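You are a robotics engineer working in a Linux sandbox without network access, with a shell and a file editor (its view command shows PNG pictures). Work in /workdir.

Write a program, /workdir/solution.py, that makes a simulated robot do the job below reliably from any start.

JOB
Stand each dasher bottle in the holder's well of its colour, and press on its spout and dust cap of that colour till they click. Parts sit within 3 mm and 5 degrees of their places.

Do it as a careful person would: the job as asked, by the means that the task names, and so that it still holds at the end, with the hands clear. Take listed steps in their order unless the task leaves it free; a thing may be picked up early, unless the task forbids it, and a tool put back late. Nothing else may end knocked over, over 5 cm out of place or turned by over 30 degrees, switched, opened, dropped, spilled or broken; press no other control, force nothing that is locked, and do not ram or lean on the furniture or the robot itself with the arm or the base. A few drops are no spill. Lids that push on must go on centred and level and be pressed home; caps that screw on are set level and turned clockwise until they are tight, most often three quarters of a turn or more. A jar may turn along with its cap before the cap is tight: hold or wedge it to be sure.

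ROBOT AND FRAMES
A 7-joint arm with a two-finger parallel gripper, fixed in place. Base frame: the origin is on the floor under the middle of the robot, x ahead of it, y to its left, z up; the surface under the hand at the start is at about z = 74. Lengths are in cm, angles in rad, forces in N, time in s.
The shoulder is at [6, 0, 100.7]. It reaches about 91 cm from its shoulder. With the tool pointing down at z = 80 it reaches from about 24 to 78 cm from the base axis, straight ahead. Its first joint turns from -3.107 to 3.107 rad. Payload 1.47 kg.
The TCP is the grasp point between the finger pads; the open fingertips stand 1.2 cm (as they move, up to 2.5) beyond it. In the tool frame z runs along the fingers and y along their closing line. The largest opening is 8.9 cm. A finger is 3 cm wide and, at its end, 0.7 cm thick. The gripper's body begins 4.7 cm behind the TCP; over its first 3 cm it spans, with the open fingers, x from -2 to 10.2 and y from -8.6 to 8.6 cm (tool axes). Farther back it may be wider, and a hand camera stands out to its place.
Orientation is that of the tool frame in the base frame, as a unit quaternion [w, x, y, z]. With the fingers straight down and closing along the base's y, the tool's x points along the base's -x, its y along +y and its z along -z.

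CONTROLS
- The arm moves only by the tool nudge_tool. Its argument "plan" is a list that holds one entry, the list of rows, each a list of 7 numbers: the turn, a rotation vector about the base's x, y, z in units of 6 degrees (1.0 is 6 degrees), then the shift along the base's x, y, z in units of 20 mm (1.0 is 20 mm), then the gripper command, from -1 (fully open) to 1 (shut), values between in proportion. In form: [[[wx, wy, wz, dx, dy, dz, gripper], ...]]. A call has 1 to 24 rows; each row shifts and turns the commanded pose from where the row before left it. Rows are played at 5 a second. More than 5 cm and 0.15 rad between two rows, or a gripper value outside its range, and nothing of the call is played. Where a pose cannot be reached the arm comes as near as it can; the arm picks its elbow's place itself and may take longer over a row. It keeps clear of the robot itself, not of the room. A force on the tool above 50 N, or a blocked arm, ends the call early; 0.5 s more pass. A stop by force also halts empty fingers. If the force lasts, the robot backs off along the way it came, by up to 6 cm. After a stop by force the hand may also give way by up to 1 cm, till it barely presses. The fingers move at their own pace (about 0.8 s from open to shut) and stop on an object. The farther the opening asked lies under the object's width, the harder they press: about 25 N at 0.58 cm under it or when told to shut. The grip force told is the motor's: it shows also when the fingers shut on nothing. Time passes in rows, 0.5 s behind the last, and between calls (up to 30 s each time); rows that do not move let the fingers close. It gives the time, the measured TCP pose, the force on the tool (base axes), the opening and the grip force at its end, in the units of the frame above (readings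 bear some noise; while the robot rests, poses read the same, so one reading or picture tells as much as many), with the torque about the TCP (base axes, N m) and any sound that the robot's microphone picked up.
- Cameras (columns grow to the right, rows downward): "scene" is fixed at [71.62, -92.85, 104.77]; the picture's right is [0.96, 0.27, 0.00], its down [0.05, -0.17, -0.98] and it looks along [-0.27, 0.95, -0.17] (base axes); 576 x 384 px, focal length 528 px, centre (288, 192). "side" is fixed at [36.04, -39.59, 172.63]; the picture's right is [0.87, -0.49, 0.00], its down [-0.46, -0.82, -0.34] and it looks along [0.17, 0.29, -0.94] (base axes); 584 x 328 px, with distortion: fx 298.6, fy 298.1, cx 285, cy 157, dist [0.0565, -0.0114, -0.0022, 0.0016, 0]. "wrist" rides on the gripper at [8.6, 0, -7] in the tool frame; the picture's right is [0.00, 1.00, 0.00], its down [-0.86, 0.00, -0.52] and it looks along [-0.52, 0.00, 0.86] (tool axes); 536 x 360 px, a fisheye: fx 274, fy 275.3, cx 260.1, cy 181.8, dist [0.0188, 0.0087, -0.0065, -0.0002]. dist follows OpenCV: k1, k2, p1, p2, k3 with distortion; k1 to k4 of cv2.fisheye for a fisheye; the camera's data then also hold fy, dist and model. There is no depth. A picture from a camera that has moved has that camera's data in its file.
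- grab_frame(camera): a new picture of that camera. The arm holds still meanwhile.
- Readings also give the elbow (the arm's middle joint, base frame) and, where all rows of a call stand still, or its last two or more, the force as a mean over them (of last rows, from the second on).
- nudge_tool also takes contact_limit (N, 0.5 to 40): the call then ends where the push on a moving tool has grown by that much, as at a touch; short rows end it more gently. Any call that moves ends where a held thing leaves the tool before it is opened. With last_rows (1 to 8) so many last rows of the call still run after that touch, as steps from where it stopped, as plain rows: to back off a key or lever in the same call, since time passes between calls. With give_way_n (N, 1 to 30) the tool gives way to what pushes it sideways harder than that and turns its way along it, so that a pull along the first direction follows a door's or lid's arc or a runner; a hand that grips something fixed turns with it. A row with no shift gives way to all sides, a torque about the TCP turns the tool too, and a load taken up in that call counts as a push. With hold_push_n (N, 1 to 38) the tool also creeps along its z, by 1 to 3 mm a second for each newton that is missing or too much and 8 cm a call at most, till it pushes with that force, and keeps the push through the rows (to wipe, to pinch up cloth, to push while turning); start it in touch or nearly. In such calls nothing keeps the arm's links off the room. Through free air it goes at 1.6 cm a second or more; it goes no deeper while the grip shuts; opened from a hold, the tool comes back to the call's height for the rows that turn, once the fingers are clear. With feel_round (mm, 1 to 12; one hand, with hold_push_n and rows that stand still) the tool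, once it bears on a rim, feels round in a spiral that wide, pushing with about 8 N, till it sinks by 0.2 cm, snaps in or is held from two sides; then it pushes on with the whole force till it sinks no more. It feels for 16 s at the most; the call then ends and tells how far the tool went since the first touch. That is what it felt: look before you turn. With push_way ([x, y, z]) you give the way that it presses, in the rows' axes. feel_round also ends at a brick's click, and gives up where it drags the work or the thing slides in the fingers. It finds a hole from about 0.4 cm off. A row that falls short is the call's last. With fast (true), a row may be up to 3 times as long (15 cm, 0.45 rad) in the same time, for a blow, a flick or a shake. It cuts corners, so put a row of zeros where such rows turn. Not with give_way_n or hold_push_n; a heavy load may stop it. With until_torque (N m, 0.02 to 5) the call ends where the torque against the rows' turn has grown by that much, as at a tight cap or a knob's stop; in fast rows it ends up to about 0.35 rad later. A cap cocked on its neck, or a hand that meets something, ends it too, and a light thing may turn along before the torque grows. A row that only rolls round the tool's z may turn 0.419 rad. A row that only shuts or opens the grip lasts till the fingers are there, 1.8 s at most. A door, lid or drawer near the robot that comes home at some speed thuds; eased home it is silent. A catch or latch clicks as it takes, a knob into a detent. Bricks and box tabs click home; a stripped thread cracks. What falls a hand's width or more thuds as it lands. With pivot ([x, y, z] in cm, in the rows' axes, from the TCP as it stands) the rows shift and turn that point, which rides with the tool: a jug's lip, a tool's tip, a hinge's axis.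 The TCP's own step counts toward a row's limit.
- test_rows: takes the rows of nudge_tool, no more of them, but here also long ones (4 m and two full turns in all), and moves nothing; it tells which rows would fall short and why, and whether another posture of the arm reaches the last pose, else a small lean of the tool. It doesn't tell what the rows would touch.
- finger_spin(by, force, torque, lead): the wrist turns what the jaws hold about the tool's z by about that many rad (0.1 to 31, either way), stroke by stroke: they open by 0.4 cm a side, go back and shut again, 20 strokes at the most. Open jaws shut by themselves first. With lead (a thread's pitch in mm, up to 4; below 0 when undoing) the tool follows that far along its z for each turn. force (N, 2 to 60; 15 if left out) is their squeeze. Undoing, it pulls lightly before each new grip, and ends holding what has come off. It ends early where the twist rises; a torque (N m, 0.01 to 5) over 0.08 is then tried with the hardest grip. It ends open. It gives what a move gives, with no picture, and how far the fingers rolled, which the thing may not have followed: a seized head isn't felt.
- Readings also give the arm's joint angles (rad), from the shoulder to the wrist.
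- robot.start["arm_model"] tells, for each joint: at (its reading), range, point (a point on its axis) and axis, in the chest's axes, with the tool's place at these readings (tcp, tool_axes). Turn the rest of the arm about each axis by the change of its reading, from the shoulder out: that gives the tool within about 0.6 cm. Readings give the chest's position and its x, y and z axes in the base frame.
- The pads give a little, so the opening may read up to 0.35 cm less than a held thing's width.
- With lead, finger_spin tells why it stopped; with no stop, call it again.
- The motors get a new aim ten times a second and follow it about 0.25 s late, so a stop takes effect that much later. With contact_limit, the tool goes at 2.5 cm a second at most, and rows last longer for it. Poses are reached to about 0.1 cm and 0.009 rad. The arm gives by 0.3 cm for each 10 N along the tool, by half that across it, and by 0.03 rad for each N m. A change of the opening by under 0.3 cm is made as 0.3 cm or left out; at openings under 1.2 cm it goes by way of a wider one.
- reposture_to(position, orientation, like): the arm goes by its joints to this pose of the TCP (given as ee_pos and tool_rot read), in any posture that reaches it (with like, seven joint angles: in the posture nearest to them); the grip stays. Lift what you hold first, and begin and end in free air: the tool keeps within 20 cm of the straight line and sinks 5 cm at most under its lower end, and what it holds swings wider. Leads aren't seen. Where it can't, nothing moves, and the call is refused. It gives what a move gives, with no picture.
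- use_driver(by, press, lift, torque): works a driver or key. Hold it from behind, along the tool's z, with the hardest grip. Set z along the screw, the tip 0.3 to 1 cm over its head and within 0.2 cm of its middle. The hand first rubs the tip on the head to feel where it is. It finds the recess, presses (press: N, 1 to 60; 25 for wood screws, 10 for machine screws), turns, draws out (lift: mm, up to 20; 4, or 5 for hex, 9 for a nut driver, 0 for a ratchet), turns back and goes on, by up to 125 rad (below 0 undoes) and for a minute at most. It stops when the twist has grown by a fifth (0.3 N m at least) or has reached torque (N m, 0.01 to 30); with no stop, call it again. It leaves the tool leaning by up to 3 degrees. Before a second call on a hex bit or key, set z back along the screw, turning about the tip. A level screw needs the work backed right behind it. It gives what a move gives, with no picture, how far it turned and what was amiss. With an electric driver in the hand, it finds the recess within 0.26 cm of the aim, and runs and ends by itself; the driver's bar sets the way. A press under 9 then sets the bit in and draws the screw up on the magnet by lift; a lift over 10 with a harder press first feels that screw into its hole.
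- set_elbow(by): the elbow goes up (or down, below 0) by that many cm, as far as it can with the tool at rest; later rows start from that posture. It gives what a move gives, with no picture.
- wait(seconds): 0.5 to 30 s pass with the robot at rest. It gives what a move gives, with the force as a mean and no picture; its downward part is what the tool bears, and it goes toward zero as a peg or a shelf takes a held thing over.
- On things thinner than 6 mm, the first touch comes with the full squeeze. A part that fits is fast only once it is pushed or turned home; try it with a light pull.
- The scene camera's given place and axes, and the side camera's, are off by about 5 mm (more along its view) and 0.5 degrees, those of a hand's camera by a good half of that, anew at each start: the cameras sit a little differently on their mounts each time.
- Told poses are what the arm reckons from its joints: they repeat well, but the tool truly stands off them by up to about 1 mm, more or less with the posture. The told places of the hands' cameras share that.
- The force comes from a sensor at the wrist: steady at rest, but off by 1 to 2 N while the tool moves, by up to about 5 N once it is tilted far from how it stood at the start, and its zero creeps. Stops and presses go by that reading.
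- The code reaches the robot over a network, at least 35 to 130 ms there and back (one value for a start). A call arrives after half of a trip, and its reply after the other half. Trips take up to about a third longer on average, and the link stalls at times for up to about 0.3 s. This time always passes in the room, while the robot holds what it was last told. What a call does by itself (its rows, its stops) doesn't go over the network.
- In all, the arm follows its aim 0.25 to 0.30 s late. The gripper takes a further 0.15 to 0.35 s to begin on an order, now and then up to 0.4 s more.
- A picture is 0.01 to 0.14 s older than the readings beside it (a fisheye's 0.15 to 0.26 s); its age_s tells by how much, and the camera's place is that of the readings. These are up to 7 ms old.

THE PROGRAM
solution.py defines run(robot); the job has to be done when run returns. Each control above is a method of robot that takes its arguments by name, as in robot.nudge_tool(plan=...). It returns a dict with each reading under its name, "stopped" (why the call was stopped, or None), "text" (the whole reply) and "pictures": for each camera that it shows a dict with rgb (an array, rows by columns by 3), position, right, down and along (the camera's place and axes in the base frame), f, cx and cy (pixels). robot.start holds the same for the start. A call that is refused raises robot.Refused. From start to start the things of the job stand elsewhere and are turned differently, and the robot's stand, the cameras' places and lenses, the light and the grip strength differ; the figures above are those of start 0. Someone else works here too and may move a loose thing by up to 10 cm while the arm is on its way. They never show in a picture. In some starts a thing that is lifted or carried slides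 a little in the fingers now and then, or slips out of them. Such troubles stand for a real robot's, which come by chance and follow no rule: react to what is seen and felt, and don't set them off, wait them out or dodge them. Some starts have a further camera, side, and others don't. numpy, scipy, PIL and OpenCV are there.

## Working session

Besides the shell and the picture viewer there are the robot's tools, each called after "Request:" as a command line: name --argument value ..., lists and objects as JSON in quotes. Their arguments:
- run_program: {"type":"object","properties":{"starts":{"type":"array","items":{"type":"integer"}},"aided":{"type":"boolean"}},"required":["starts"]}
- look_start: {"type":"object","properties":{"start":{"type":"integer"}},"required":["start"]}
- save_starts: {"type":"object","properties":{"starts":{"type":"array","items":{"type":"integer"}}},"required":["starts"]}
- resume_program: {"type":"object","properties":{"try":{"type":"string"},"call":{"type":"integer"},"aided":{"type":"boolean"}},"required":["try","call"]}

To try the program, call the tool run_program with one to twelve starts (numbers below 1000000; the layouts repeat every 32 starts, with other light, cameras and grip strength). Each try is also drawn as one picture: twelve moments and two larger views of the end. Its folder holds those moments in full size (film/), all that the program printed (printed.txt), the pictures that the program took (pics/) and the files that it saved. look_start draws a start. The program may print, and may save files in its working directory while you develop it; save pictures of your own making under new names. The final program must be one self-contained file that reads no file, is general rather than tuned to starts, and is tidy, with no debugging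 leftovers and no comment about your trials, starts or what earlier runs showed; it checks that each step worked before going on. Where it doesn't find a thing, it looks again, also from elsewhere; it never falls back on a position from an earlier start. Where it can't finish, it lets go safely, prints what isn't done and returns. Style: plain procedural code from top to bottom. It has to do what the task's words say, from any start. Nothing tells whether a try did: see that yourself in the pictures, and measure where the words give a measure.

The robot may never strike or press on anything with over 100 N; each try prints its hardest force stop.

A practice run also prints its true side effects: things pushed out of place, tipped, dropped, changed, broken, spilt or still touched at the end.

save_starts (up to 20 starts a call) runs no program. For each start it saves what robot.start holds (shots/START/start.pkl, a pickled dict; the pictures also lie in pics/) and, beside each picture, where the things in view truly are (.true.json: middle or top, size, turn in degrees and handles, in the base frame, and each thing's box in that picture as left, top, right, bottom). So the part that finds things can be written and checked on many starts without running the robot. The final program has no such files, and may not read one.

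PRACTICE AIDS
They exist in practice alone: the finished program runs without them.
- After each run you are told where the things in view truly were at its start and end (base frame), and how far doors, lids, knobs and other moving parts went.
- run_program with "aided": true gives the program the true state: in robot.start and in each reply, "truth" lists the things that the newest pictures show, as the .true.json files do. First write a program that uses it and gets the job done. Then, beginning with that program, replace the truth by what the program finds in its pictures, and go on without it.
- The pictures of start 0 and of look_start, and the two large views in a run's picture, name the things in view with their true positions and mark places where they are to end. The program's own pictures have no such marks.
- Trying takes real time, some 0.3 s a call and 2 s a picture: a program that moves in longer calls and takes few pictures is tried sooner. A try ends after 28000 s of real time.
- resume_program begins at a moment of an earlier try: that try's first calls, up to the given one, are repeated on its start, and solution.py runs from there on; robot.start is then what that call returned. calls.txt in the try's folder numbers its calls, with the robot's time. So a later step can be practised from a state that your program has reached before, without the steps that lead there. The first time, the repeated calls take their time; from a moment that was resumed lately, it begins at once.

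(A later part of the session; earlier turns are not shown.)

View /workdir/v/t.png

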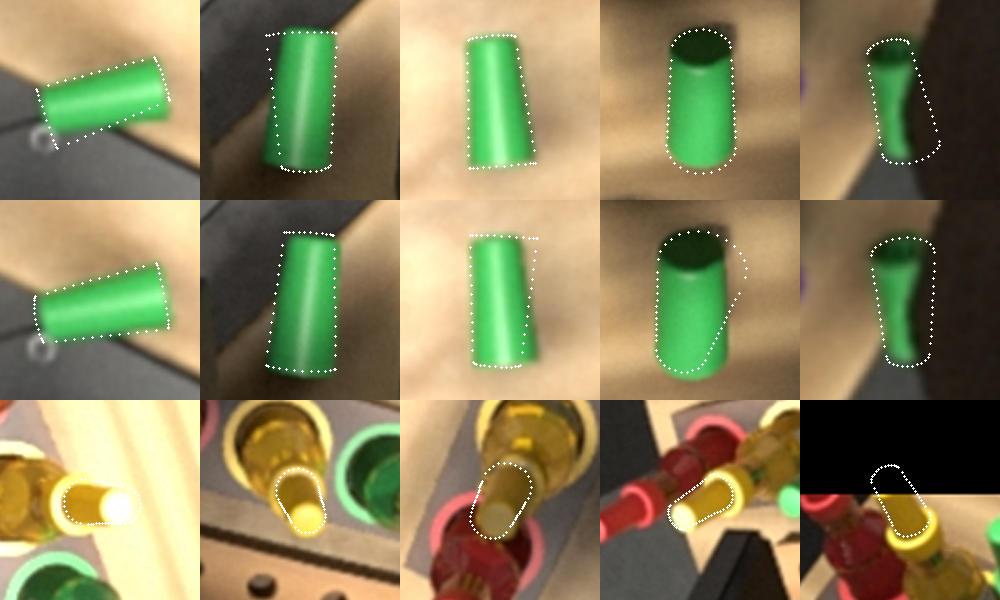

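```bash
cd /workdir && wc -l src/*.py && cat src/p1.py
```

```text
   58 src/dev.py
  260 src/p1.py
  121 src/p2.py
  242 src/p3.py
  220 src/p4.py
  164 src/p5.py
  279 src/p6.py
   21 src/x1.py
   26 src/x2.py
   12 src/x3.py
   41 src/x4.py
 1444 total
"""Stands five dasher bottles in their wells and presses on their spouts and dust caps.

Lengths are in cm, in the base frame. A thing is a body of revolution, placed by the middle of its lower end
(base) and its axis. A pose is a pair of the TCP's position and the tool's rotation matrix.
"""
from functools import lru_cache
from itertools import product
from types import SimpleNamespace

import cv2
import numpy as np
from scipy.optimize import least_squares
from scipy.spatial.transform import Rotation

UP = np.array([0.0, 0.0, 1.0])
TABLE = 74.0
COLOURS = ["red", "yellow", "green", "blue", "purple"]
TINTS = np.float32([[1, -0.75, -0.25], [0.3, 0.7, -1], [-0.6, 1, -0.4], [-0.8, -0.2, 1], [0.2, -1, 0.8]])

# Sections of each kind of thing: lower and upper height, lower and upper radius, and what it is made of.
PLASTIC, GLASS, RUBBER, STEEL = range(4)
SECTIONS = {
    "bottle": [(0, 7.0, 2.2, 2.2, GLASS), (7.0, 8.6, 2.2, 1.17, GLASS), (8.6, 10.5, 1.17, 1.17, GLASS)],
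    "spout": [(1.6, 3.0, 1.3, 1.3, PLASTIC), (0, 1.6, 0.78, 0.8, RUBBER), (3.0, 6.1, 0.36, 0.17, STEEL)],
    "dust cap": [(0, 3.6, 0.95, 0.68, PLASTIC)],
}
LENGTH = {"bottle": 10.5, "spout": 6.1, "dust cap": 3.6}
MIDDLE = {"bottle": 3.5, "spout": 2.3, "dust cap": 1.8}
LYING_HEIGHT = {"bottle": 2.2, "spout": 1.3, "dust cap": 0.82}
LYING_DIP = {"bottle": 0.0, "spout": 0.0, "dust cap": 0.072}
TOP_HEIGHT = {"spout": 2.6, "dust cap": 3.0}
GOES_ON = {"spout": "bottle", "dust cap": "spout"}
SEAT_HEIGHT = {"spout": 8.9, "dust cap": 3.0}
RIM_HEIGHT = {"bottle": 2.6, "spout": 1.6, "dust cap": 2.9}
ENTERED_HEIGHT = {"bottle": 1.3, "spout": 1.05, "dust cap": 1.7}
LEAST_MATCH = {"bottle": 0.3, "spout": 0.36, "dust cap": 0.42}

# Grips across a thing: the angle of the fingers from its axis, the height of the fingertips on it and its width there.
GRIPS = {
    "bottle": [(0, 8.65, 2.3), (15, 8.75, 2.3), (30, 8.9, 2.3), (60, 4.7, 4.4)],
    "spout": [(0, 1.75, 2.6), (15, 2.1, 2.6), (30, 1.9, 2.6), (50, 2.3, 2.6), (60, 2.4, 2.6), (75, 2.5, 2.6), (90, 2.3, 2.6),
              (105, 2.3, 2.6), (120, 2.3, 2.6), (130, 2.3, 2.6), (0, 3.4, 0.65), (15, 3.6, 0.65), (30, 3.9, 0.65)],
    "dust cap": [(0, 0.7, 1.75), (15, 0.9, 1.75), (30, 1.1, 1.7), (50, 1.45, 1.6), (60, 1.55, 1.6), (75, 1.7, 1.7),
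                 (90, 1.8, 1.8), (105, 1.9, 1.8), (120, 2.1, 1.8), (130, 2.2, 1.8)],
}
# Pinches on a lying thing: the place along it, the width gripped, how far it is turned from lying along the pads, and a cost.
PINCHES = {
    "bottle": [(3.5, 4.4, 0, 0.8), (9.5, 2.3, 0, 0.8)],
    "spout": [(2.3, 2.6, 0, 0.8), (0.9, 1.6, 0, 0.8), (3.9, 0.6, 0, 1.3), (3.05, 6.1, 90, 1.3), (2.3, 1.4, 90, 2.0),
              (2.3, 2.6, 20, 2.2), (2.3, 2.6, -20, 2.2)],
    "dust cap": [(0.6, 1.8, 0, 0.8), (3.0, 1.55, 0, 0.8), (1.8, 3.6, 90, 0.8), (1.8, 3.6, 78, 1.2), (1.8, 3.6, 102, 1.2),
                 (1.6, 1.7, 20, 2.2), (1.6, 1.7, -20, 2.2)],
}
GRIP_DEPTH = {"bottle": 1.2, "spout": 1.1, "dust cap": 0.62}
DIRECT_COST = 4.5

WELL_PITCH = 6.8
WELL_FLOOR = 1.0
RING_RADII = (2.47, 3.11)
HOLDER_HALF = np.array([17.0, 3.75, 1.8])
BLOCK_HALF = np.array([12.0, 2.25, 1.3])
BOARD_LEAN = np.radians(27)

SHOULDER = np.array([6.0, 0.0, 100.7])
UPPER_ARM = np.array([5.25, 0.0, 29.3])
FOREARM = np.array([-7.75, 0.0, 34.25])
HAND = np.array([-7.6, 0.0, 24.69])
FLANGE = np.diag([-1.0, -1.0, 1.0])
JOINT_RANGE = np.array([[-3.0, -2.0, -3.0, 0.5, -3.0, -1.6, -3.0], [3.0, 2.0, 3.0, 3.0, 3.0, 3.0, 3.0]])
EASY_RANGE = np.array([[-2.9, -1.2, -1.6, 0.55, -1.8, -1.4, -2.9], [2.9, 1.9, 1.6, 2.9, 1.8, 2.7, 2.9]])
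CAMERA = np.array([8.6, 0.0, -7.0])
VIEW_TILT = np.radians(23)
FULL_OPENING = 8.88

# Boxes round the gripper's body, its side box, the wrist, the camera and its strut: x, y and z ranges in the tool frame.
HAND_BOXES = [(-2.2, 2.2, -5, 5, -7.5, -4.6), (-3.6, 3.6, -5.2, 5.2, -17, -7.5), (-5.6, -3.3, -2.5, 2.5, -11.7, -8.1),
              (-3.8, 3.8, -3.8, 3.8, -24, -17), (7.6, 10.5, -1.4, 1.4, -9.7, -6.6), (3.5, 8, -1, 1, -12.5, -9)]


# ---------------------------------------------------------------- geometry

def norm(v):
    return np.linalg.norm(v, axis=-1)


def unit(v):
    return v / (norm(v)[..., None] + 1e-12)


def ramp(x, zero, one):
    return np.clip((x - zero) / (one - zero), 0, 1)


def wrap(angle):
    return (angle + np.pi) % (2 * np.pi) - np.pi


def bearing(v):
    return np.arctan2(v[1], v[0])


def rot_z(angle):
    c, s, o = np.cos(angle), np.sin(angle), np.zeros_like(angle)
    return np.stack([c, -s, o, s, c, o, o, o, o + 1], -1).reshape(np.shape(angle) + (3, 3))


def rot_y(angle):
    c, s, o = np.cos(angle), np.sin(angle), np.zeros_like(angle)
    return np.stack([c, o, s, o, o + 1, o, -s, o, c], -1).reshape(np.shape(angle) + (3, 3))


def rot_about(vector):
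    return Rotation.from_rotvec(vector).as_matrix()


def tool_frame(heading, tilt):
    """The tool with its camera on the side of `heading`, its fingers pointing `tilt` from straight down to that side."""
    return rot_z(heading) @ rot_y(-tilt) @ np.diag([1.0, -1.0, -1.0])


def raised(pose, by):
    return pose[0] + by * UP, pose[1]


def middle(thing):
    return thing.base + MIDDLE[thing.kind] * thing.axis


def forward(q):
    """TCP, tool rotation, elbow and wrist for joint angles."""
    rot = rot_z(q[..., 0]) @ rot_y(q[..., 1]) @ rot_z(q[..., 2])
    elbow = SHOULDER + rot @ UPPER_ARM
    rot = rot @ rot_y(q[..., 3])
    wrist = elbow + rot @ FOREARM
    rot = rot @ rot_z(q[..., 4]) @ rot_y(q[..., 5])
    return wrist + rot @ HAND, rot @ rot_z(q[..., 6]) @ FLANGE, elbow, wrist


def strain(q):
    """How far postures are from an easy one: elbow up, wrist untwisted, arm neither folded nor stretched."""
    return (q[..., 2] ** 2 + 0.2 * q[..., 4] ** 2 + 0.02 * q[..., 6] ** 2 + 2 * ramp(q[..., 3], 2.55, 2.9)
            + ramp(q[..., 3], 0.9, 0.55) + ramp(q[..., 1], -0.6, -1.1) + ramp(q[..., 5], -0.9, -1.4)
            + 0.5 * ramp(abs(q[..., 6]), 2.5, 2.9))


def unlikeness(q, other):
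    """How far postures are apart. The first and third joints stand nearly in line, so that mainly their sum counts."""
    d = q - other
    return np.hypot(d[..., 0] + d[..., 2], norm(d[..., 1:] * [1, 0.3, 1, 1, 1, 1]))


def posture(pose, near=None):
    """The easiest joint angles for a pose (or those nearest to `near`), or None if it is out of reach."""
    low, high = EASY_RANGE if near is None else JOINT_RANGE
    q7 = np.linspace(low[6], high[6], 500)
    rot6 = pose[1] @ FLANGE @ rot_z(-q7)
    span = pose[0] - rot6 @ HAND - SHOULDER
    bend = (norm(span) ** 2 - UPPER_ARM @ UPPER_ARM - FOREARM @ FOREARM) / (2 * norm(UPPER_ARM) * norm(FOREARM))
    q4 = np.arctan2(*UPPER_ARM[::2]) - np.arctan2(*FOREARM[::2]) + np.arccos(np.clip(bend, -1, 1))
    in_forearm = rot_y(-q4) @ UPPER_ARM + FOREARM
    in_hand = np.einsum("nji,nj->ni", rot6, span)
    sine = -in_hand[:, 1] / in_forearm[:, 0]
    twist = np.arcsin(np.clip(sine, -1, 1))
    found = []
    for q5 in (twist, wrap(np.pi - twist)):
        q6 = wrap(np.arctan2(in_forearm[:, 0] * np.cos(q5), in_forearm[:, 2]) - np.arctan2(in_hand[:, 0], in_hand[:, 2]))
        m = rot6 @ rot_y(-q6) @ rot_z(-q5) @ rot_y(-q4)
        for s in (1, -1):
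            found.append(np.stack([np.arctan2(s * m[:, 1, 2], s * m[:, 0, 2]), s * np.arccos(np.clip(m[:, 2, 2], -1, 1)),
                                   np.arctan2(s * m[:, 2, 1], -s * m[:, 2, 0]), q4, q5, q6, q7], 1))
    q = np.concatenate(found)[np.tile((abs(bend) < 1) & (abs(sine) < 1), 4)]
    q += np.outer(q[:, 2] * (abs(q[:, 1]) < 0.02), [1, 0, -1, 0, 0, 0, 0])
    q = q[((q >= low) & (q <= high)).all(1)]
    if len(q):
        return q[np.argmin(strain(q) if near is None else unlikeness(q, near) + 0.1 * strain(q))]
    return None


def fingertip(opening):
    """How far the fingertips stand beyond the TCP."""
    return np.sqrt(30.25 - (opening / 2 - 0.9) ** 2) - 3


def box_surface(x0, x1, y0, y1, z0, z1):
    ticks = [np.linspace(a, b, int((b - a) / 2) + 2) for a, b in ((x0, x1), (y0, y1), (z0, z1))]
    grid = np.stack(np.meshgrid(*ticks), -1).reshape(-1, 3)
    return grid[((grid == (x0, y0, z0)) | (grid == (x1, y1, z1))).any(1)]


@lru_cache(maxsize=64)
def hand_points(opening):
    """Points on the hand in the tool frame, and the gap that each is to keep."""
    profile = [(0, 0), (0.7, 0), (0.7, 1.0), (1.3, 1.3), (1.35, 2.5), (1.4, 3.7), (2.6, 4.8), (3.8, 5.9), (4.8, 7), (4.6, 8.5)]
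    fingers = np.array([(x, side * (opening / 2 + out), fingertip(opening) - back)
                        for out, back in profile for x in np.linspace(-1.5, 1.5, 5) for side in (1, -1)])
    points = np.concatenate([fingers] + [box_surface(*box) for box in HAND_BOXES])
    return points, 0.1 + 0.7 * ramp(fingertip(opening) - points[:, 2], 2, 8)


def thing_points(kind, base, axis):
    """Points on the surface of a thing."""
    across = unit(np.cross(axis, [0.3, 0.9, 0.1]))
    rim = np.array([rot_about(axis * a) @ across for a in np.arange(8) * np.pi / 4])
    return np.concatenate([base + (h0 + t * (h1 - h0)) * axis + (r0 + t * (r1 - r0)) * rim
                           for h0, h1, r0, r1, _ in SECTIONS[kind] for t in (0, 0.5, 1)])


def box_distance(box, points):
    over = abs((points - box.centre) @ box.frame) - box.half
    return norm(np.maximum(over, 0)) + np.minimum(over.max(-1), 0)


def thing_distance(thing, points):
    height = (points - thing.base) @ thing.axis
    radius = norm(points - thing.base - height[..., None] * thing.axis)
    gaps = []
    for h0, h1, r0, r1, _ in SECTIONS[thing.kind]:
        out, over = radius - np.interp(height, (h0, h1), (r0, r1)), abs(height - (h0 + h1) / 2) - (h1 - h0) / 2
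        gaps.append(np.hypot(np.maximum(out, 0), np.maximum(over, 0)) + np.minimum(np.maximum(out, over), 0))
    return np.min(gaps, 0)


def distance(job, points, things):
    """Distance of points from the robot's column, the fittings on the table and the given things."""
    gaps = np.hypot(norm(points[..., :2] - SHOULDER[:2]), np.maximum(points[..., 2] - 106, 0)) - 9
    for box in job.fittings.values():
        gaps = np.minimum(gaps, box_distance(box, points))
    for thing in things:
        close = norm(points - middle(thing)) < np.minimum(gaps, 9) + 0.7 * LENGTH[thing.kind]
        if close.any():
            gaps[close] = np.minimum(gaps[close], thing_distance(thing, points[close]))
    return gaps


def located(job, but=None):
    return [t for t in job.things if t.base is not None and t is not but]


def by_holder(job, along, behind, height):
    """The point that far along the row of wells, behind it and above the table."""
    return np.array([*job.place[:2], TABLE + height]) + rot_z(job.place[3]) @ [along, behind, 0]


def well_floor(job, colour):
    return by_holder(job, (COLOURS.index(colour) - 2) * WELL_PITCH, 0, WELL_FLOOR)


def arm_gap(job, q, things):
    """The least gap between the forearm or the wrist and the table, its fittings or the given things."""
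    tcp, rot, elbow, wrist = forward(q)
    forearm, housing = np.linspace(elbow, wrist, 7), 5 * unit(np.cross(rot[..., 2], wrist - tcp))
    spots = np.concatenate([forearm, forearm[-2:] + housing, forearm[-2:] - housing, [tcp - 25 * rot[..., 2]]])
    return min(spots[..., 2].min() - TABLE, distance(job, spots, things).min()) - 4.6


def edge_risk(job, points):
    """How much less than 20 cm of table there is round each point."""
    if job.table is None:
        return np.zeros(len(points))
    return np.array([max(0, 20 - cv2.pointPolygonTest(job.table, (float(x), float(y)), True)) for x, y, _ in points])
```

```bash
cd /workdir && cat src/p2.py
```

```text
# ---------------------------------------------------------------- motion

def note(job, reply):
    """Keeps the readings of a reply."""
    job.reading = reply
    job.pose = np.array(reply["ee_pos"], float), Rotation.from_quat(np.roll(reply["tool_rot"], -1)).as_matrix()
    job.clicked |= any(word in str(reply.get("heard")) for word in ("snap", "click"))
    if job.held and reply["opening"] < 0.45 * job.hold.width:
        dbg('SLIPPED OUT', job.held.colour, job.held.kind)  #DBG
        job.held = None
    return reply


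def move(job, *poses, step=3.0, **guard):
    """Moves the tool straight from pose to pose, `step` cm a row at most. Tells whether it went all the way."""
    rows = []
    for last, pose in zip((job.aim, *poses), poses):
        shift, turn = pose[0] - last[0], Rotation.from_matrix(pose[1] @ last[1].T).as_rotvec()
        count = int(max(1, np.ceil(norm(shift) / step), np.ceil(norm(turn) / 0.14)))
        rows += [[*(turn / count / np.radians(6)).tolist(), *(shift / count / 2).tolist(), job.grip]] * count
    for done in range(0, len(rows), 24):
        reply = note(job, job.robot.nudge_tool(plan=[rows[done:done + 24]], **guard))
        if reply["stopped"] or any(key.startswith("out of reach") for key in reply):
            job.aim = job.pose
            return False
    job.aim = poses[-1]
    return True


def set_opening(job, opening):
    job.grip = float(np.clip(1 - 2 * opening / FULL_OPENING, -1, 1))
    note(job, job.robot.nudge_tool(plan=[[[0.0] * 6 + [job.grip]]]))


def swing_is_free(job, q0, q1):
    """Whether the empty hand and the arm stay clear as the joints turn from q0 to q1."""
    q = np.linspace(q0, q1, 40)
    tcp, rot, _, _ = forward(q)
    points = tcp[:, None] + hand_points(round(job.reading["opening"], 1))[0][::3] @ rot.transpose(0, 2, 1)
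    return (points[..., 2].min() > job.floor and arm_gap(job, q, located(job)) > 3
            and distance(job, points, located(job)).min() > 3)


def swing(job, pose):
    """Takes the empty hand to a pose in the easiest posture: straight up as far as needed, across by the joints, and down."""
    start, joints = job.aim, np.array(job.reading["joint angles"])
    for rise, drop in sorted(product((0, 3, 6, 9, 12, 16, 21, 27), repeat=2), key=lambda pair: sum(pair) + max(pair)):
        q0, q1 = posture(raised(start, rise), joints) if rise else joints, posture(raised(pose, drop))
        if q0 is None or q1 is None or unlikeness(q0, joints) > 0.6 + rise / 20 or not swing_is_free(job, q0, q1):
            continue
        dbg('travel', pose[0], 'rise', rise, 'drop', drop, joints, q1)  #DBG
        if rise and not move(job, raised(start, rise)):
            return False
        try:
            note(job, job.robot.reposture_to(position=raised(pose, drop)[0].tolist(), like=q1.tolist(),
                                             orientation=np.roll(Rotation.from_matrix(pose[1]).as_quat(), 1).tolist()))
        except job.robot.Refused:
            dbg('REFUSED', joints, '->', q1, level=0)  #DBG
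            return False
        job.aim = job.pose if job.reading["stopped"] else raised(pose, drop)
        return not job.reading["stopped"] and (not drop or move(job, pose, step=2))
    return False


def clear_heights(job, cloud, floor):
    """By how much each set of points has to be raised to pass over the floor and everything on the table."""
    lifts = np.maximum(0, floor - cloud[..., 2].min(1))
    low = np.arange(len(cloud))
    while len(low) and lifts.max() < 35:
        low = low[distance(job, cloud[low] + lifts[low, None, None] * UP, located(job)).min(1) < 2.2]
        lifts[low] += 1
    return lifts


def arm_follows(job, joints, poses):
    for pose in poses[1::2]:
        before, joints = joints, posture(pose, joints)
        if joints is None or unlikeness(joints, before) > 1 or arm_gap(job, joints, located(job)) < 1.5:
            return False
    return True


def route(job, start, joints, pose):
    """Poses from `start` to `pose`, or above it, that take hand and load no higher than they must go; None if there are none."""
    goal = posture(pose)
    if goal is None:
        return None
    count = int(max(norm(pose[0] - start[0]) / 1.5, abs(goal - joints).max() / 0.11)) + 3
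    t = np.linspace(0, 1, count)
    arc, rots, _, _ = forward(np.linspace(joints, goal, count))
    points, floor = hand_points(round(job.reading["opening"], 1))[0][::3], job.floor
    if job.held:
        points = np.concatenate([points, thing_points(job.held.kind, job.hold.base, job.hold.axis)])
        floor = TABLE + 4.5 if len(located(job)) == len(job.things) - 1 else floor
        axes = rots @ job.hold.axis
        if min(axes[0, 2], axes[-1, 2]) > 0.99:
            rots = rot_about(np.cross(axes, UP)) @ rots
    rots[0], rots[-1] = start[1], pose[1]
    bow = np.outer(np.sin(np.pi * t), unit(np.cross(UP, pose[0] - start[0])))
    routes = []
    for detour in (0 * bow, 5 * bow, -5 * bow, 10 * bow, -10 * bow, arc - np.linspace(arc[0], arc[-1], count)):
        line = np.linspace(start[0], pose[0], count) + detour
        line[1:-1, 2] = min(start[0][2], pose[0][2])
        heights = line[:, 2] + clear_heights(job, line[:, None] + points @ rots.transpose(0, 2, 1), floor)
        heights = (heights - 1.5 * np.maximum(abs(t - t[:, None]) * (count - 1) - 1, 0)).max(1)
        line[:, 2] = np.minimum(np.maximum.accumulate(heights), np.maximum.accumulate(heights[::-1])[::-1])
        routes.append((line[:, 2].mean() + 0.1 * norm(detour).max() + 0.4 * edge_risk(job, line).mean(), list(zip(line, rots))))
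    return next((poses for _, poses in sorted(routes, key=lambda r: r[0]) if arm_follows(job, joints, poses)), None)


def travel(job, pose):
    """Goes to a pose: the empty hand by the joints if it can, a load along a low route."""
    if not job.held and swing(job, pose):
        return True
    poses = route(job, job.aim, np.array(job.reading["joint angles"]), pose)
    dbg('route', pose[0], 'NO ROUTE' if poses is None else (len(poses), np.array([p[0][2] for p in poses[::4]]).round()), level=int(poses is not None))  #DBG
    if poses is None or not move(job, *poses, step=2.2):
        return False
    return poses[-1][0][2] < pose[0][2] + 0.1 or move(job, pose, step=0.5, contact_limit=5)
```

```bash
cd /workdir && cat src/p3.py
```

```text
# ---------------------------------------------------------------- pictures

def colour_maps(rgb):
    """How much each pixel has of each of the five colours, and how dark it is, how like wood and how much of an edge."""
    image = cv2.GaussianBlur(rgb.astype(np.float32) / 255, (0, 0), 0.7)
    hue, sat, val = cv2.split(cv2.cvtColor(image, cv2.COLOR_RGB2HSV))
    wood = (hue > 18) & (hue < 48) & (sat > 0.22) & (sat < 0.65) & (val > 0.3)
    wood_hue, wood_sat = (np.median(hue[wood]), np.median(sat[wood])) if wood.sum() > 2000 else (32, 0.42)
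    red = (hue + 180) % 360 - 180
    yellow = np.minimum(hue - wood_hue, 20) / 12 + (sat - wood_sat - 0.13) / 0.3
    maps = [ramp(red, 0.65 * wood_hue, 0.25 * wood_hue) * ramp(red, -30, -18) * ramp(sat, 0.2, 0.4),
            ramp(yellow, 0.45, 1.15) * ramp(hue, 85, 70) * ramp(hue - wood_hue, -4, 0) * ramp(sat, 0.15, 0.3),
            ramp(hue, 65, 100) * ramp(hue, 175, 160) * ramp(sat, 0.12, 0.3),
            ramp(hue, 185, 200) * ramp(hue, 250, 238) * ramp(sat, 0.15, 0.35),
            ramp(hue, 245, 260) * ramp(hue, 340, 320) * ramp(sat, 0.17, 0.35)]
    maps = {name: np.float32(m * ramp(sat * val, 0.03, 0.07)) for name, m in zip(COLOURS, maps)}
    light = np.log(image + np.float32(0.08))
    maps["dark"] = -light.mean(2)
    maps.update({name + " glass": 1.2 * light @ tint + 0.8 * maps["dark"] for name, tint in zip(COLOURS, TINTS)})
    maps["wood"] = np.float32(ramp(abs(hue - wood_hue), 14, 8) * ramp(sat / wood_sat, 0.5, 0.75) * ramp(val, 0.1, 0.2))
    maps["edge"] = np.minimum(np.hypot(*np.gradient(light, axis=(0, 1))).max(2) * 8, 1)
    return maps


def aim_camera(pic, correction):
    pic.position = pic.told[0] + pic.told[1] @ correction[:3]
    pic.axes = pic.told[1] @ rot_about(correction[3:])


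def project(pic, points):
    d = (points - pic.position) @ pic.axes
    off = np.hypot(d[..., 0], d[..., 1]) + 1e-9
    angle = np.minimum(np.arctan2(off, d[..., 2]), 1.5)
    a2, k = angle * angle, pic.dist
    return pic.centre + pic.focal * d[..., :2] * (angle * (1 + a2 * (k[0] + a2 * (k[1] + a2 * (k[2] + a2 * k[3])))) / off)[..., None]


def sample(image, pixels):
    return cv2.remap(image, np.float32(pixels), None, cv2.INTER_LINEAR)


def paint(image, pic, points, value, grow=1):
    """Fills the outline of a convex body."""
    hull = cv2.convexHull(np.int32(np.round(project(pic, points))))
    cv2.fillConvexPoly(image, hull, value)
    cv2.polylines(image, [hull], True, value, grow)


def mount(pic, correction):
    """Sets a picture's camera place (the told one, corrected in the camera's axes) and masks the fingers in it."""
    aim_camera(pic, correction)
    pic.free = np.pad(np.ones(np.array(pic.rgb.shape[:2]) - 8, np.float32), 4)
    tip = fingertip(pic.opening)
    for side, (thickness, near, far) in product((1, -1), ((1.3, 0, 3.8), (3.5, 3, 7))):
        inner, outer = sorted(side * (pic.opening / 2 + np.array([0.1, thickness])))
        paint(pic.free, pic, pic.pose[0] + box_surface(-1.55, 1.55, inner, outer, tip - far, tip - near) @ pic.pose[1].T, 0)


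def unpack(frame, pose, opening, correction):
    axes = Rotation.from_matrix(np.stack([frame["right"], frame["down"], frame["along"]], 1)).as_matrix()
    pic = SimpleNamespace(told=(np.array(frame["position"]), axes), pose=pose, opening=opening, dist=frame["dist"],
                          centre=np.array([frame["cx"], frame["cy"]]), focal=np.array([frame["f"], frame["fy"]]),
                          rgb=frame["rgb"], maps=colour_maps(frame["rgb"]))
    mount(pic, correction)
    return pic


def take_picture(job):
    note(job, job.robot.wait(seconds=0.6))
    frame = job.robot.grab_frame(camera="wrist")["pictures"]["wrist"]
    return unpack(frame, job.pose, job.reading["opening"], job.correction)


def view_pose(eye, target, heading):
    """The pose that puts the camera at `eye`, with `target` in the part of the picture that the fingers leave free."""
    sight = unit(target - eye)
    turn = np.cross(-UP, sight)
    rot = rot_about(unit(turn) * np.arccos(-sight[2])) @ tool_frame(heading, VIEW_TILT)
    return eye - rot @ CAMERA, rot


def look_from(job, eye, target, turn=0.0):
    """A picture of `target` from `eye`, or from as near to it as the arm gets; None if it gets to no such place."""
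    inward = unit((SHOULDER - eye) * [1, 1, 0])
    for back, share in ((0, 1), (0, 0.5), (0, 0), (5, 0), (-5, 0), (10, 0), (-10, 0), (16, 0), (24, 0)):
        pose = view_pose(eye + back * inward, target, bearing(-inward) + share * turn)
        q = posture(pose)
        if q is None or strain(q) > 1.5:
            continue
        points = pose[0] + hand_points(FULL_OPENING)[0] @ pose[1].T
        if distance(job, points, located(job)).min() > 2.5 and travel(job, pose):
            if job.grip > -1:
                set_opening(job, FULL_OPENING)
            return take_picture(job)
    return None


def plan_grid(origin, frame, half, step):
    """Points of a level grid round `origin`, with columns along the frame's x and rows along its y."""
    x, y = np.meshgrid(*[np.arange(-h, h + step / 2, step) for h in half])
    return origin + np.stack([x, y, 0 * x], -1) @ frame.T


def plan_view(views, name, grid):
    """The mean over the views (pictures with their masks) of one map, as it falls on a grid of points."""
    total, weight = 0, 0.3
    for pic, mask in views:
        pixels = project(pic, grid)
        seen = sample(mask, pixels)
        total, weight = total + seen * sample(pic.maps[name], pixels), weight + seen
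    return total / weight


def edge_offsets(image, pixels, normals, reach):
    """How far along each normal the nearest strong fall of the image lies, and how large that fall is."""
    t = np.arange(-reach - 1.5, reach + 1.6, 0.5)
    values = sample(image, pixels[:, None] + normals[:, None] * t[:, None])
    falls, t = values[:, :-4] - values[:, 4:], t[2:-2]
    best = (falls * np.exp(-0.5 * (t / (reach + 0.5)) ** 2)).argmax(1)
    size = falls[np.arange(len(best)), best]
    weights = np.clip(falls - 0.5 * size[:, None], 0, None) * (abs(t - t[best, None]) <= 2)
    return weights @ t / (weights.sum(1) + 1e-9), size


# ---------------------------------------------------------------- finding the holder, the block, the board and the table

def spot_row(pics, names, grid, radius, pitch):
    """How well five rings in a row show in the named maps, and the row's centre and heading."""
    step = norm(grid[0, 1] - grid[0, 0])
    off = abs(norm(plan_grid(np.zeros(3), np.eye(3), [step * np.ceil(radius / step + 4)] * 2, step)) - radius) / step
    kernel = np.float32((off < 1) / (off < 1).sum() - (abs(off - 3) < 1) / (abs(off - 3) < 1).sum())
    views = [(pic, pic.free) for pic in pics]
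    rings = {name: np.sqrt(np.clip(cv2.filter2D(plan_view(views, name, grid), -1, kernel), 0, 1)) for name in set(names)}
    best = (-1, None)
    for heading in np.radians(np.arange(0, 360, 1.0)):
        along = rot_z(heading)[:2, 0] * pitch / step
        total = sum(np.roll(rings[name], np.int32(np.round((2 - i) * along)), (1, 0)) for i, name in enumerate(names)) / 5
        if total.max() > best[0]:
            best = (total.max(), np.append(grid.reshape(-1, 3)[total.argmax()], heading))
    return best


def ring_points(place, grow=0.0):
    """Points on the inner and outer edges of the rings, and +1 for outer ones, -1 for inner ones."""
    well, outer, angle = [a.ravel() for a in np.meshgrid(np.arange(-2, 3), [0, 1], np.arange(32) * np.pi / 16)]
    radius = np.take(RING_RADII, outer) + grow
    local = np.stack([well * WELL_PITCH + radius * np.cos(angle), radius * np.sin(angle), 0 * angle], 1)
    return place[:3] + local @ rot_z(place[3]).T, 2 * outer - 1


def fit_rings(pics, place, correction):
    """Fits the holder's place (x, y, z, heading) and the camera's mount to the rings' edges in the pictures."""
    def misses(x, edges):
        for pic in pics:
            aim_camera(pic, x[3:])
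        points = ring_points(np.insert(x[:3], 2, place[2]))[0]
        gaps = [((project(pic, points[ok]) - pixels) * normals).sum(1) for pic, (ok, pixels, normals) in zip(pics, edges)]
        return np.concatenate(gaps + [x[3:6] / 0.2, x[6:] / 0.005])

    for reach in (4, 3, 2, 1.5, 1.5):
        edges = []
        points, sides = ring_points(place)
        for pic in pics:
            mount(pic, correction)
            pixels = project(pic, points)
            outward = project(pic, ring_points(place, 0.1)[0]) - pixels
            normals = unit(outward) * sides[:, None]
            offsets, size = edge_offsets(cv2.GaussianBlur(np.float32(pic.rgb.max(2)), (0, 0), 0.6), pixels, normals, reach)
            ok = (size > 20) & (norm(outward) > 0.35) & (sample(pic.free, pixels[None])[0] > 0.99)
            edges.append((ok, (pixels + normals * offsets[:, None])[ok], normals[ok]))
        x = least_squares(misses, [*place[[0, 1, 3]], *correction], loss="cauchy", f_scale=0.5, x_scale="jac", args=(edges,)).x
        place, correction = np.insert(x[:3], 2, place[2]), x[3:]
    for pic in pics:
        mount(pic, correction)
    return place, correction


def standing_box(place, half):
    return SimpleNamespace(centre=np.array([place[0], place[1], TABLE + half[2]]), frame=rot_z(place[3]), half=half)


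def leaning_board(foot, heading):
    """The room that the leaflet's board takes, from a point on its foot line."""
    frame = rot_z(heading) @ rot_about([-BOARD_LEAN, 0, 0])
    return SimpleNamespace(centre=foot + frame @ [0, 15, 10], frame=frame, half=np.array([40, 15, 20.5]))


def find_holder(job):
    """Looks round from high up until the coloured rings show."""
    pics = []
    for heading in np.radians([0, 45, 22, -40, 85, -20, 65]):
        eye = rot_z(heading) @ [48, 0, TABLE + 52]
        pics += filter(None, [look_from(job, eye, eye - 52 * UP)])
        if len(pics) >= 2:
            grid = plan_grid(np.array([35, 10, TABLE + 2 * HOLDER_HALF[2]]), np.eye(3), (60, 80), 0.4)
            match, job.place = spot_row(pics, COLOURS, grid, np.mean(RING_RADII), WELL_PITCH)
            dbg('holder', match, job.place)  #DBG
            if match > 0.4:
                return True
    return False


def find_block(job, pics):
    grid = plan_grid(by_holder(job, 0, -4, 2 * BLOCK_HALF[2]), np.eye(3), (32, 32), 0.2)
    match, place = spot_row(pics, ["edge"] * 5, grid, 0.88, 4.8)
    dbg('block', match, place)  #DBG
    if match > 0.25:
        job.fittings["block"] = standing_box(place, BLOCK_HALF)


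def find_board(job, pics):
    """Finds the line behind the holder at which the wood ends."""
    best = -1
    for heading in job.place[3] + np.radians(np.arange(-8, 9)):
        grid = plan_grid(by_holder(job, 5, 26, 0), rot_z(heading), (13, 10), 0.25)
        wood = plan_view([(pic, pic.free) for pic in pics], "wood", grid).mean(1)
        falls = wood[:-4] - wood[4:]
        if falls.max() > best:
            best = falls.max()
            job.fittings["board"] = leaning_board(grid[falls.argmax() + 1].mean(0), heading)


def find_table(job, pics):
    """Finds the outline of the table round the holder, and spots that lie well inside it."""
    grid = plan_grid(by_holder(job, 4, 4, 0), rot_z(job.place[3]), (40, 36), 0.5)
    wood = np.uint8(plan_view([(pic, pic.free) for pic in pics], "wood", grid) > 0.6)
    wood = cv2.morphologyEx(wood, cv2.MORPH_OPEN, np.ones((7, 7)))
    wood[box_distance(job.fittings["holder"], grid) < 8] = 1
    job.table = cv2.convexHull(np.float32(grid[wood > 0][:, :2]))
    spots = grid[::5, ::5].reshape(-1, 3)
    job.spots = spots[edge_risk(job, spots) < 14]


def look_round(job, shift=0.0):
    """Pictures of the whole work place from five sides."""
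    pics = []
    for along, behind, height, turn in ((-13, -11, 40, 0.7), (-13, 8, 42, 0), (2, 0, 38, -1.2), (17, 8, 42, 0), (15, -11, 40, 0.8)):
        eye = by_holder(job, along + shift, behind + shift / 2, height)
        pics += filter(None, [look_from(job, eye, by_holder(job, along * 0.6 + shift, behind * 0.6, 0), turn)])
    return pics
```

```bash
cd /workdir && cat src/p4.py
```

```text
# ---------------------------------------------------------------- finding the things

def outline(kind, base, axis, pic):
    """Points of a thing's silhouette, their outward normals in the picture, and what each is made of."""
    first = unit(np.cross(axis, base - pic.position + 1e-6))
    across = np.stack([first, np.cross(first, axis)])
    parts, hulls = [], []
    for h0, h1, r0, r1, stuff in SECTIONS[kind]:
        slope, eye = (r1 - r0) / (h1 - h0), pic.position - base - h0 * axis
        angles = np.linspace(0, 2 * np.pi, int(16 + 12 * r0), endpoint=False)
        spokes = np.stack([np.cos(angles), np.sin(angles)], 1) @ across
        grazing = r0 + slope * (eye @ axis)
        ends = [base + h0 * axis + r0 * spokes, base + h1 * axis + r1 * spokes]
        rims = [(spokes @ eye > grazing) != (eye @ axis < 0), (spokes @ eye > grazing) != (eye @ axis > h1 - h0)]
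        points = [end[rim] for end, rim in zip(ends, rims)]
        tangents = [(spokes @ across[::-1].T * [1, -1] @ across)[rim] for rim in rims]
        if abs(grazing) < norm(across @ eye):
            t = np.linspace(0.1, 0.9, int(2 + 3 * (h1 - h0)))[:, None]
            for angle in bearing(across @ eye) + np.array([1, -1]) * np.arccos(grazing / norm(across @ eye)):
                spoke = np.array([np.cos(angle), np.sin(angle)]) @ across
                points.append(base + (h0 + t * (h1 - h0)) * axis + (r0 + t * (r1 - r0)) * spoke)
                tangents.append(0 * t + axis + slope * spoke)
        points, tangents = np.concatenate(points), np.concatenate(tangents)
        pixels = project(pic, points)
        normals = unit(project(pic, points + 0.01 * tangents) - pixels)[:, ::-1] * [1, -1]
        normals *= np.sign(((pixels - project(pic, base + (h0 + h1) / 2 * axis)) * normals).sum(1))[:, None]
        parts.append((points, normals, np.full(len(points), stuff), pixels + 0.7 * normals))
        hulls.append(cv2.convexHull(np.float32(project(pic, np.concatenate(ends))))[:, 0] if stuff <= GLASS else None)
    shown = []
    for i, (points, normals, stuff, beside) in enumerate(parts):
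        keep = np.ones(len(points), bool)
        for hull in (h for j, h in enumerate(hulls) if j != i and h is not None):
            side, to = np.roll(hull, -1, 0) - hull, beside[:, None] - hull
            keep &= (side[:, 0] * to[..., 1] < side[:, 1] * to[..., 0]).any(1)
        shown.append((points[keep], normals[keep], stuff[keep]))
    return [np.concatenate(column) for column in zip(*shown)]


def box_corners(box):
    return box.centre + (np.indices((2, 2, 2)).reshape(3, 8).T * 2 - 1) * box.half @ box.frame.T


def unhidden(job, pic, thing, spot=None):
    """The mask of a picture without what would be taken for the thing or, if it is at `spot`, stand before it."""
    mask = pic.free.copy()
    rim = well_floor(job, thing.colour) + 2.6 * UP + 2.8 * rot_z(np.arange(25) * np.pi / 12)[:, :, 0]
    for a, b in zip(rim, rim[1:]) if spot is None or thing.kind != "bottle" else ():
        paint(mask, pic, np.stack([c + s * (c - rim[1:].mean(0)) for c in (a, b) for s in (-0.12, 0.12)]), 0, 3)
    for other in located(job, but=thing):
        if spot is None:
            before = other.kind == "bottle"
        else:
            before = norm((middle(other) - pic.position)[:2]) < norm((spot - pic.position)[:2])
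        if before or other.colour == thing.colour:
            for section in thing_points(other.kind, other.base, other.axis).reshape(-1, 24, 3):
                paint(mask, pic, section, 0, 5)
    for box in job.fittings.values() if spot is not None else ():
        here, nearer = box_distance(box, np.stack([spot, spot + 0.1 * unit((pic.position - spot) * [1, 1, 0])]))
        if nearer < here - 0.01 and 0.3 < here < 6:
            paint(mask, pic, box_corners(box), 0, 3)
    return mask


def fit(thing, base, axis, views, spread, frame=np.eye(3), reaches=(5, 3, 2, 1.5)):
    """Fits a thing's outline to the edges in the views (pictures with their masks).

    `spread` tells how far it may shift along and turn about the axes of `frame`. The result has the place,
    the share of the outline that lies on an edge (match) and the share that is in view (shown).
    """
    arm, firmness = MIDDLE[thing.kind], np.append(spread, [0.1, 0.1] / np.sqrt(len(views))) ** -2.0
    names = thing.colour, (thing.colour + " glass" if thing.kind == "bottle" else "dark")
    centre, first_axis, change = base + arm * axis, axis, np.zeros(8)
    for reach in np.repeat(reaches, 2):
        rows = []
        for pic, mask in views:
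            points, normals, stuff = outline(thing.kind, base, axis, pic)
            pixels = project(pic, points)
            by_colour, by_shade = (edge_offsets(pic.maps[name], pixels, normals, reach) for name in names)
            coloured = stuff == PLASTIC
            offset, size = np.where(coloured, by_colour, by_shade)
            ways = np.concatenate([frame.T[:, None] + 0 * points, np.cross(frame.T[:, None], points - base - arm * axis)])
            slopes = ((project(pic, points + 0.01 * ways) - pixels) * normals).sum(2) * 100
            rows.append([*slopes, coloured, ~coloured, offset, ramp(size, 0.08, 0.4), np.where(stuff == STEEL, 0.25, 1),
                         np.hypot(0.85, 0.05 * pic.focal[0] / norm(points - pic.position)), sample(mask, pixels[None])[0] > 0.99])
        *slopes, offsets, sharp, worth, slack, seen = np.concatenate(rows, 1)
        slopes, step, change[6:] = np.transpose(slopes), np.zeros(8), 0
        for _ in range(4):
            w = sharp * worth * seen / (1 + ((offsets - slopes @ step) / (0.4 * reach)) ** 2) ** 2
            step = np.linalg.solve(slopes.T @ (slopes * w[:, None]) + np.diag(firmness), slopes.T @ (w * offsets) - change * firmness)
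        change = change + step
        axis = rot_about(frame @ change[3:6]) @ first_axis
        base = centre + frame @ change[:3] - arm * axis
    match = (sharp * worth * seen) @ np.exp(-0.5 * ((offsets - slopes @ step) / slack) ** 2) / (worth @ seen + 10)
    return SimpleNamespace(kind=thing.kind, base=base, axis=axis, match=match, shown=worth @ seen / worth.sum())


def under(job, part):
    return next(t for t in job.things if t.colour == part.colour and t.kind == GOES_ON[part.kind])


def seat(job, thing):
    """Where a thing's base belongs, or None while what it goes on is not in its place."""
    if thing.kind == "bottle":
        return well_floor(job, thing.colour)
    below = under(job, thing)
    return below.base + SEAT_HEIGHT[thing.kind] * UP if below.home else None


def lying(kind, spot, heading):
    """Base and axis of a thing that lies with its middle over `spot`."""
    axis = (rot_z(heading) @ rot_y(LYING_DIP[kind]))[:, 0]
    return spot + LYING_HEIGHT[kind] * UP - MIDDLE[kind] * axis, axis


def rest_places(job, kind, spot):
    """Ways in which a thing may rest with its middle over `spot`: pairs of base and axis."""
    ground = sunk = TABLE
    for name, box in job.fittings.items():
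        if name != "board" and box_distance(box, np.append(spot[:2], box.centre[2])) < -0.5:
            ground, sunk = box.centre[2] + box.half[2], TABLE + WELL_FLOOR
    places = [(np.append(spot[:2], z), UP) for z in {ground, sunk}]
    if kind == "dust cap":
        places.append((np.append(spot[:2], ground + LENGTH[kind]), -UP))
    if kind == "bottle" and ground > TABLE:
        leans = (rot_z(np.arange(6) * np.pi / 3) @ rot_y(0.2))[:, :, 2]
        places += [(np.append(spot[:2], sunk + 4) - MIDDLE[kind] * axis, axis) for axis in leans]
    return places + [lying(kind, np.append(spot[:2], ground), heading) for heading in np.arange(12) * np.pi / 6]


def stands(thing):
    return abs(thing.axis[2]) > 0.8


def toppled(thing):
    return thing.kind == "bottle" and not stands(thing)


def slide_spread(axis):
    """The spread of a thing that may slide and turn on its support."""
    return [1, 1, 0.01, 0.001, 0.001, 0.001 if abs(axis[2]) > 0.99 else 0.5]


def colour_spots(job, thing, pics, layers, size):
    """Places at which the pictures agree on seeing the thing's colour, at any of the groups of heights in `layers`."""
    views = [(pic, unhidden(job, pic, thing)) for pic in pics]
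    grid = plan_grid(by_holder(job, 8, 4, 0), rot_z(job.place[3]), (40, 34), 0.3)
    maps = [np.mean([plan_view(views, thing.colour, grid + height * UP) for height in layer], 0) for layer in layers]
    strength = np.max([cv2.GaussianBlur(m, (0, 0), size) for m in maps], 0) * (box_distance(job.fittings["board"], grid) > 0.5)
    spots = []
    while len(spots) < 4 and strength.max() > 0.2:
        spots.append(grid.reshape(-1, 3)[strength.argmax()])
        strength[norm(grid - spots[-1]) < 1 + 0.8 * size] = 0
    return spots


def best_fit(job, thing, spot, pics):
    """The way of resting over `spot` that suits the pictures best."""
    def merit(f):
        return f.match - 0.08 * (stands(f) != (thing.kind == "bottle" or over_fitting))

    places = rest_places(job, thing.kind, spot)
    spot = places[-1][0] + MIDDLE[thing.kind] * places[-1][1]
    over_fitting = spot[2] > TABLE + 2.5
    views = [(pic, unhidden(job, pic, thing, spot)) for pic in pics]
    views.sort(key=lambda v: norm(v[0].position - spot) - 50 * sample(v[1], project(v[0], spot[None, None]))[0, 0])
    fits = sorted((fit(thing, base, axis, views[:2], slide_spread(axis), reaches=(4, 2)) for base, axis in places), key=merit)
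    level = max((fit(thing, f.base, f.axis, views, slide_spread(f.axis), reaches=(3, 2, 1.5)) for f in fits[-4:]), key=merit)
    if len(pics) > 1 and distance(job, thing_points(thing.kind, level.base, level.axis), located(job, but=thing)).min() < 0.3:
        propped = fit(thing, level.base, level.axis, views, [1, 1, 0.5, 0.2, 0.2, 0.3])
        if propped.match > level.match + 0.12 and middle(propped)[2] > middle(level)[2] - 0.2:
            return propped
    return level


def find_things(job, pics):
    """Finds all things that are not in their places yet: the bottles first, as they hide the rest."""
    loose = [t for t in job.things if not t.home]
    for thing in loose:
        thing.base = None
    for thing in (t for t in loose if t.kind == "bottle"):
        fits = [best_fit(job, thing, spot, pics) for layer in ((1, 3, 5, 7), (2.2,))
                for spot in colour_spots(job, thing, pics, [layer], 4)[:2]]
        best = max(fits, key=lambda f: f.match + 0.15 * stands(f), default=None)
        if best and best.match > LEAST_MATCH["bottle"]:
            thing.base, thing.axis, thing.match = best.base, best.axis, best.match
    for colour in COLOURS:
        parts = [t for t in loose if t.colour == colour and t.kind != "bottle"]
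        spots = colour_spots(job, parts[0], pics, [(1.1,), (2.4,), (3.6,), (4.8,)], 1.6) if parts else []
        choices = [[None] + [f for f in (best_fit(job, part, spot, pics) for spot in spots) if f.match > LEAST_MATCH[part.kind]]
                   for part in parts]
        apart = [pair for pair in product(*choices) if len(pair) < 2 or None in pair or norm(middle(pair[0]) - middle(pair[1])) > 1.4]
        for part, best in zip(parts, max(apart, key=lambda pair: sum(f.match - 0.3 for f in pair if f))):
            if best:
                part.base, part.axis, part.match = best.base, best.axis, best.match


def check_tops(job, pics):
    """Looks for the uppermost part on each well. One that is gone counts as loose; those that lean are listed with their places."""
    job.leaning = []
    for top in {t.colour: t for t in job.things if t.home and t.kind != "bottle"}.values():
        grid = plan_grid(top.base + TOP_HEIGHT[top.kind] * UP, np.eye(3), (5.5, 5.5), 0.15)
        strength = cv2.GaussianBlur(plan_view([(pic, pic.free) for pic in pics], top.colour, grid), (0, 0), 2.5)
        spot = grid[strength >= 0.9 * strength.max()].mean(0)
        dbg('TOP', top.colour, top.kind, strength.max(), 'off', norm((spot - top.base)[:2]), 'err', norm(spot[:2] - DEV.truth[tname(top)]['centre'][:2]) if tname(top) in DEV.truth else '', level=int(strength.max() > 0.5 and norm((spot - top.base)[:2]) < 0.9))  #DBG
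        top.home = strength.max() > 0.3
        if top.home and norm((spot - top.base)[:2]) > 1:
            job.leaning.append((top, spot))


def refit(job, thing, pic, reaches=(5, 3, 2, 1.5)):
    """Fits a thing to one picture, from where it is thought to be. A lying cap is tried both ways round."""
    views = [(pic, unhidden(job, pic, thing, middle(thing)))]
    places = [(thing.base, thing.axis)]
    if thing.kind == "dust cap" and not stands(thing):
        other = thing.axis * [-1, -1, 1]
        places.append((middle(thing) - MIDDLE[thing.kind] * other, other))
    fits = [fit(thing, base, axis, views, slide_spread(axis), reaches=reaches) for base, axis in places]
    return fits[-1] if fits[-1].match > fits[0].match + 0.1 else fits[0]
```

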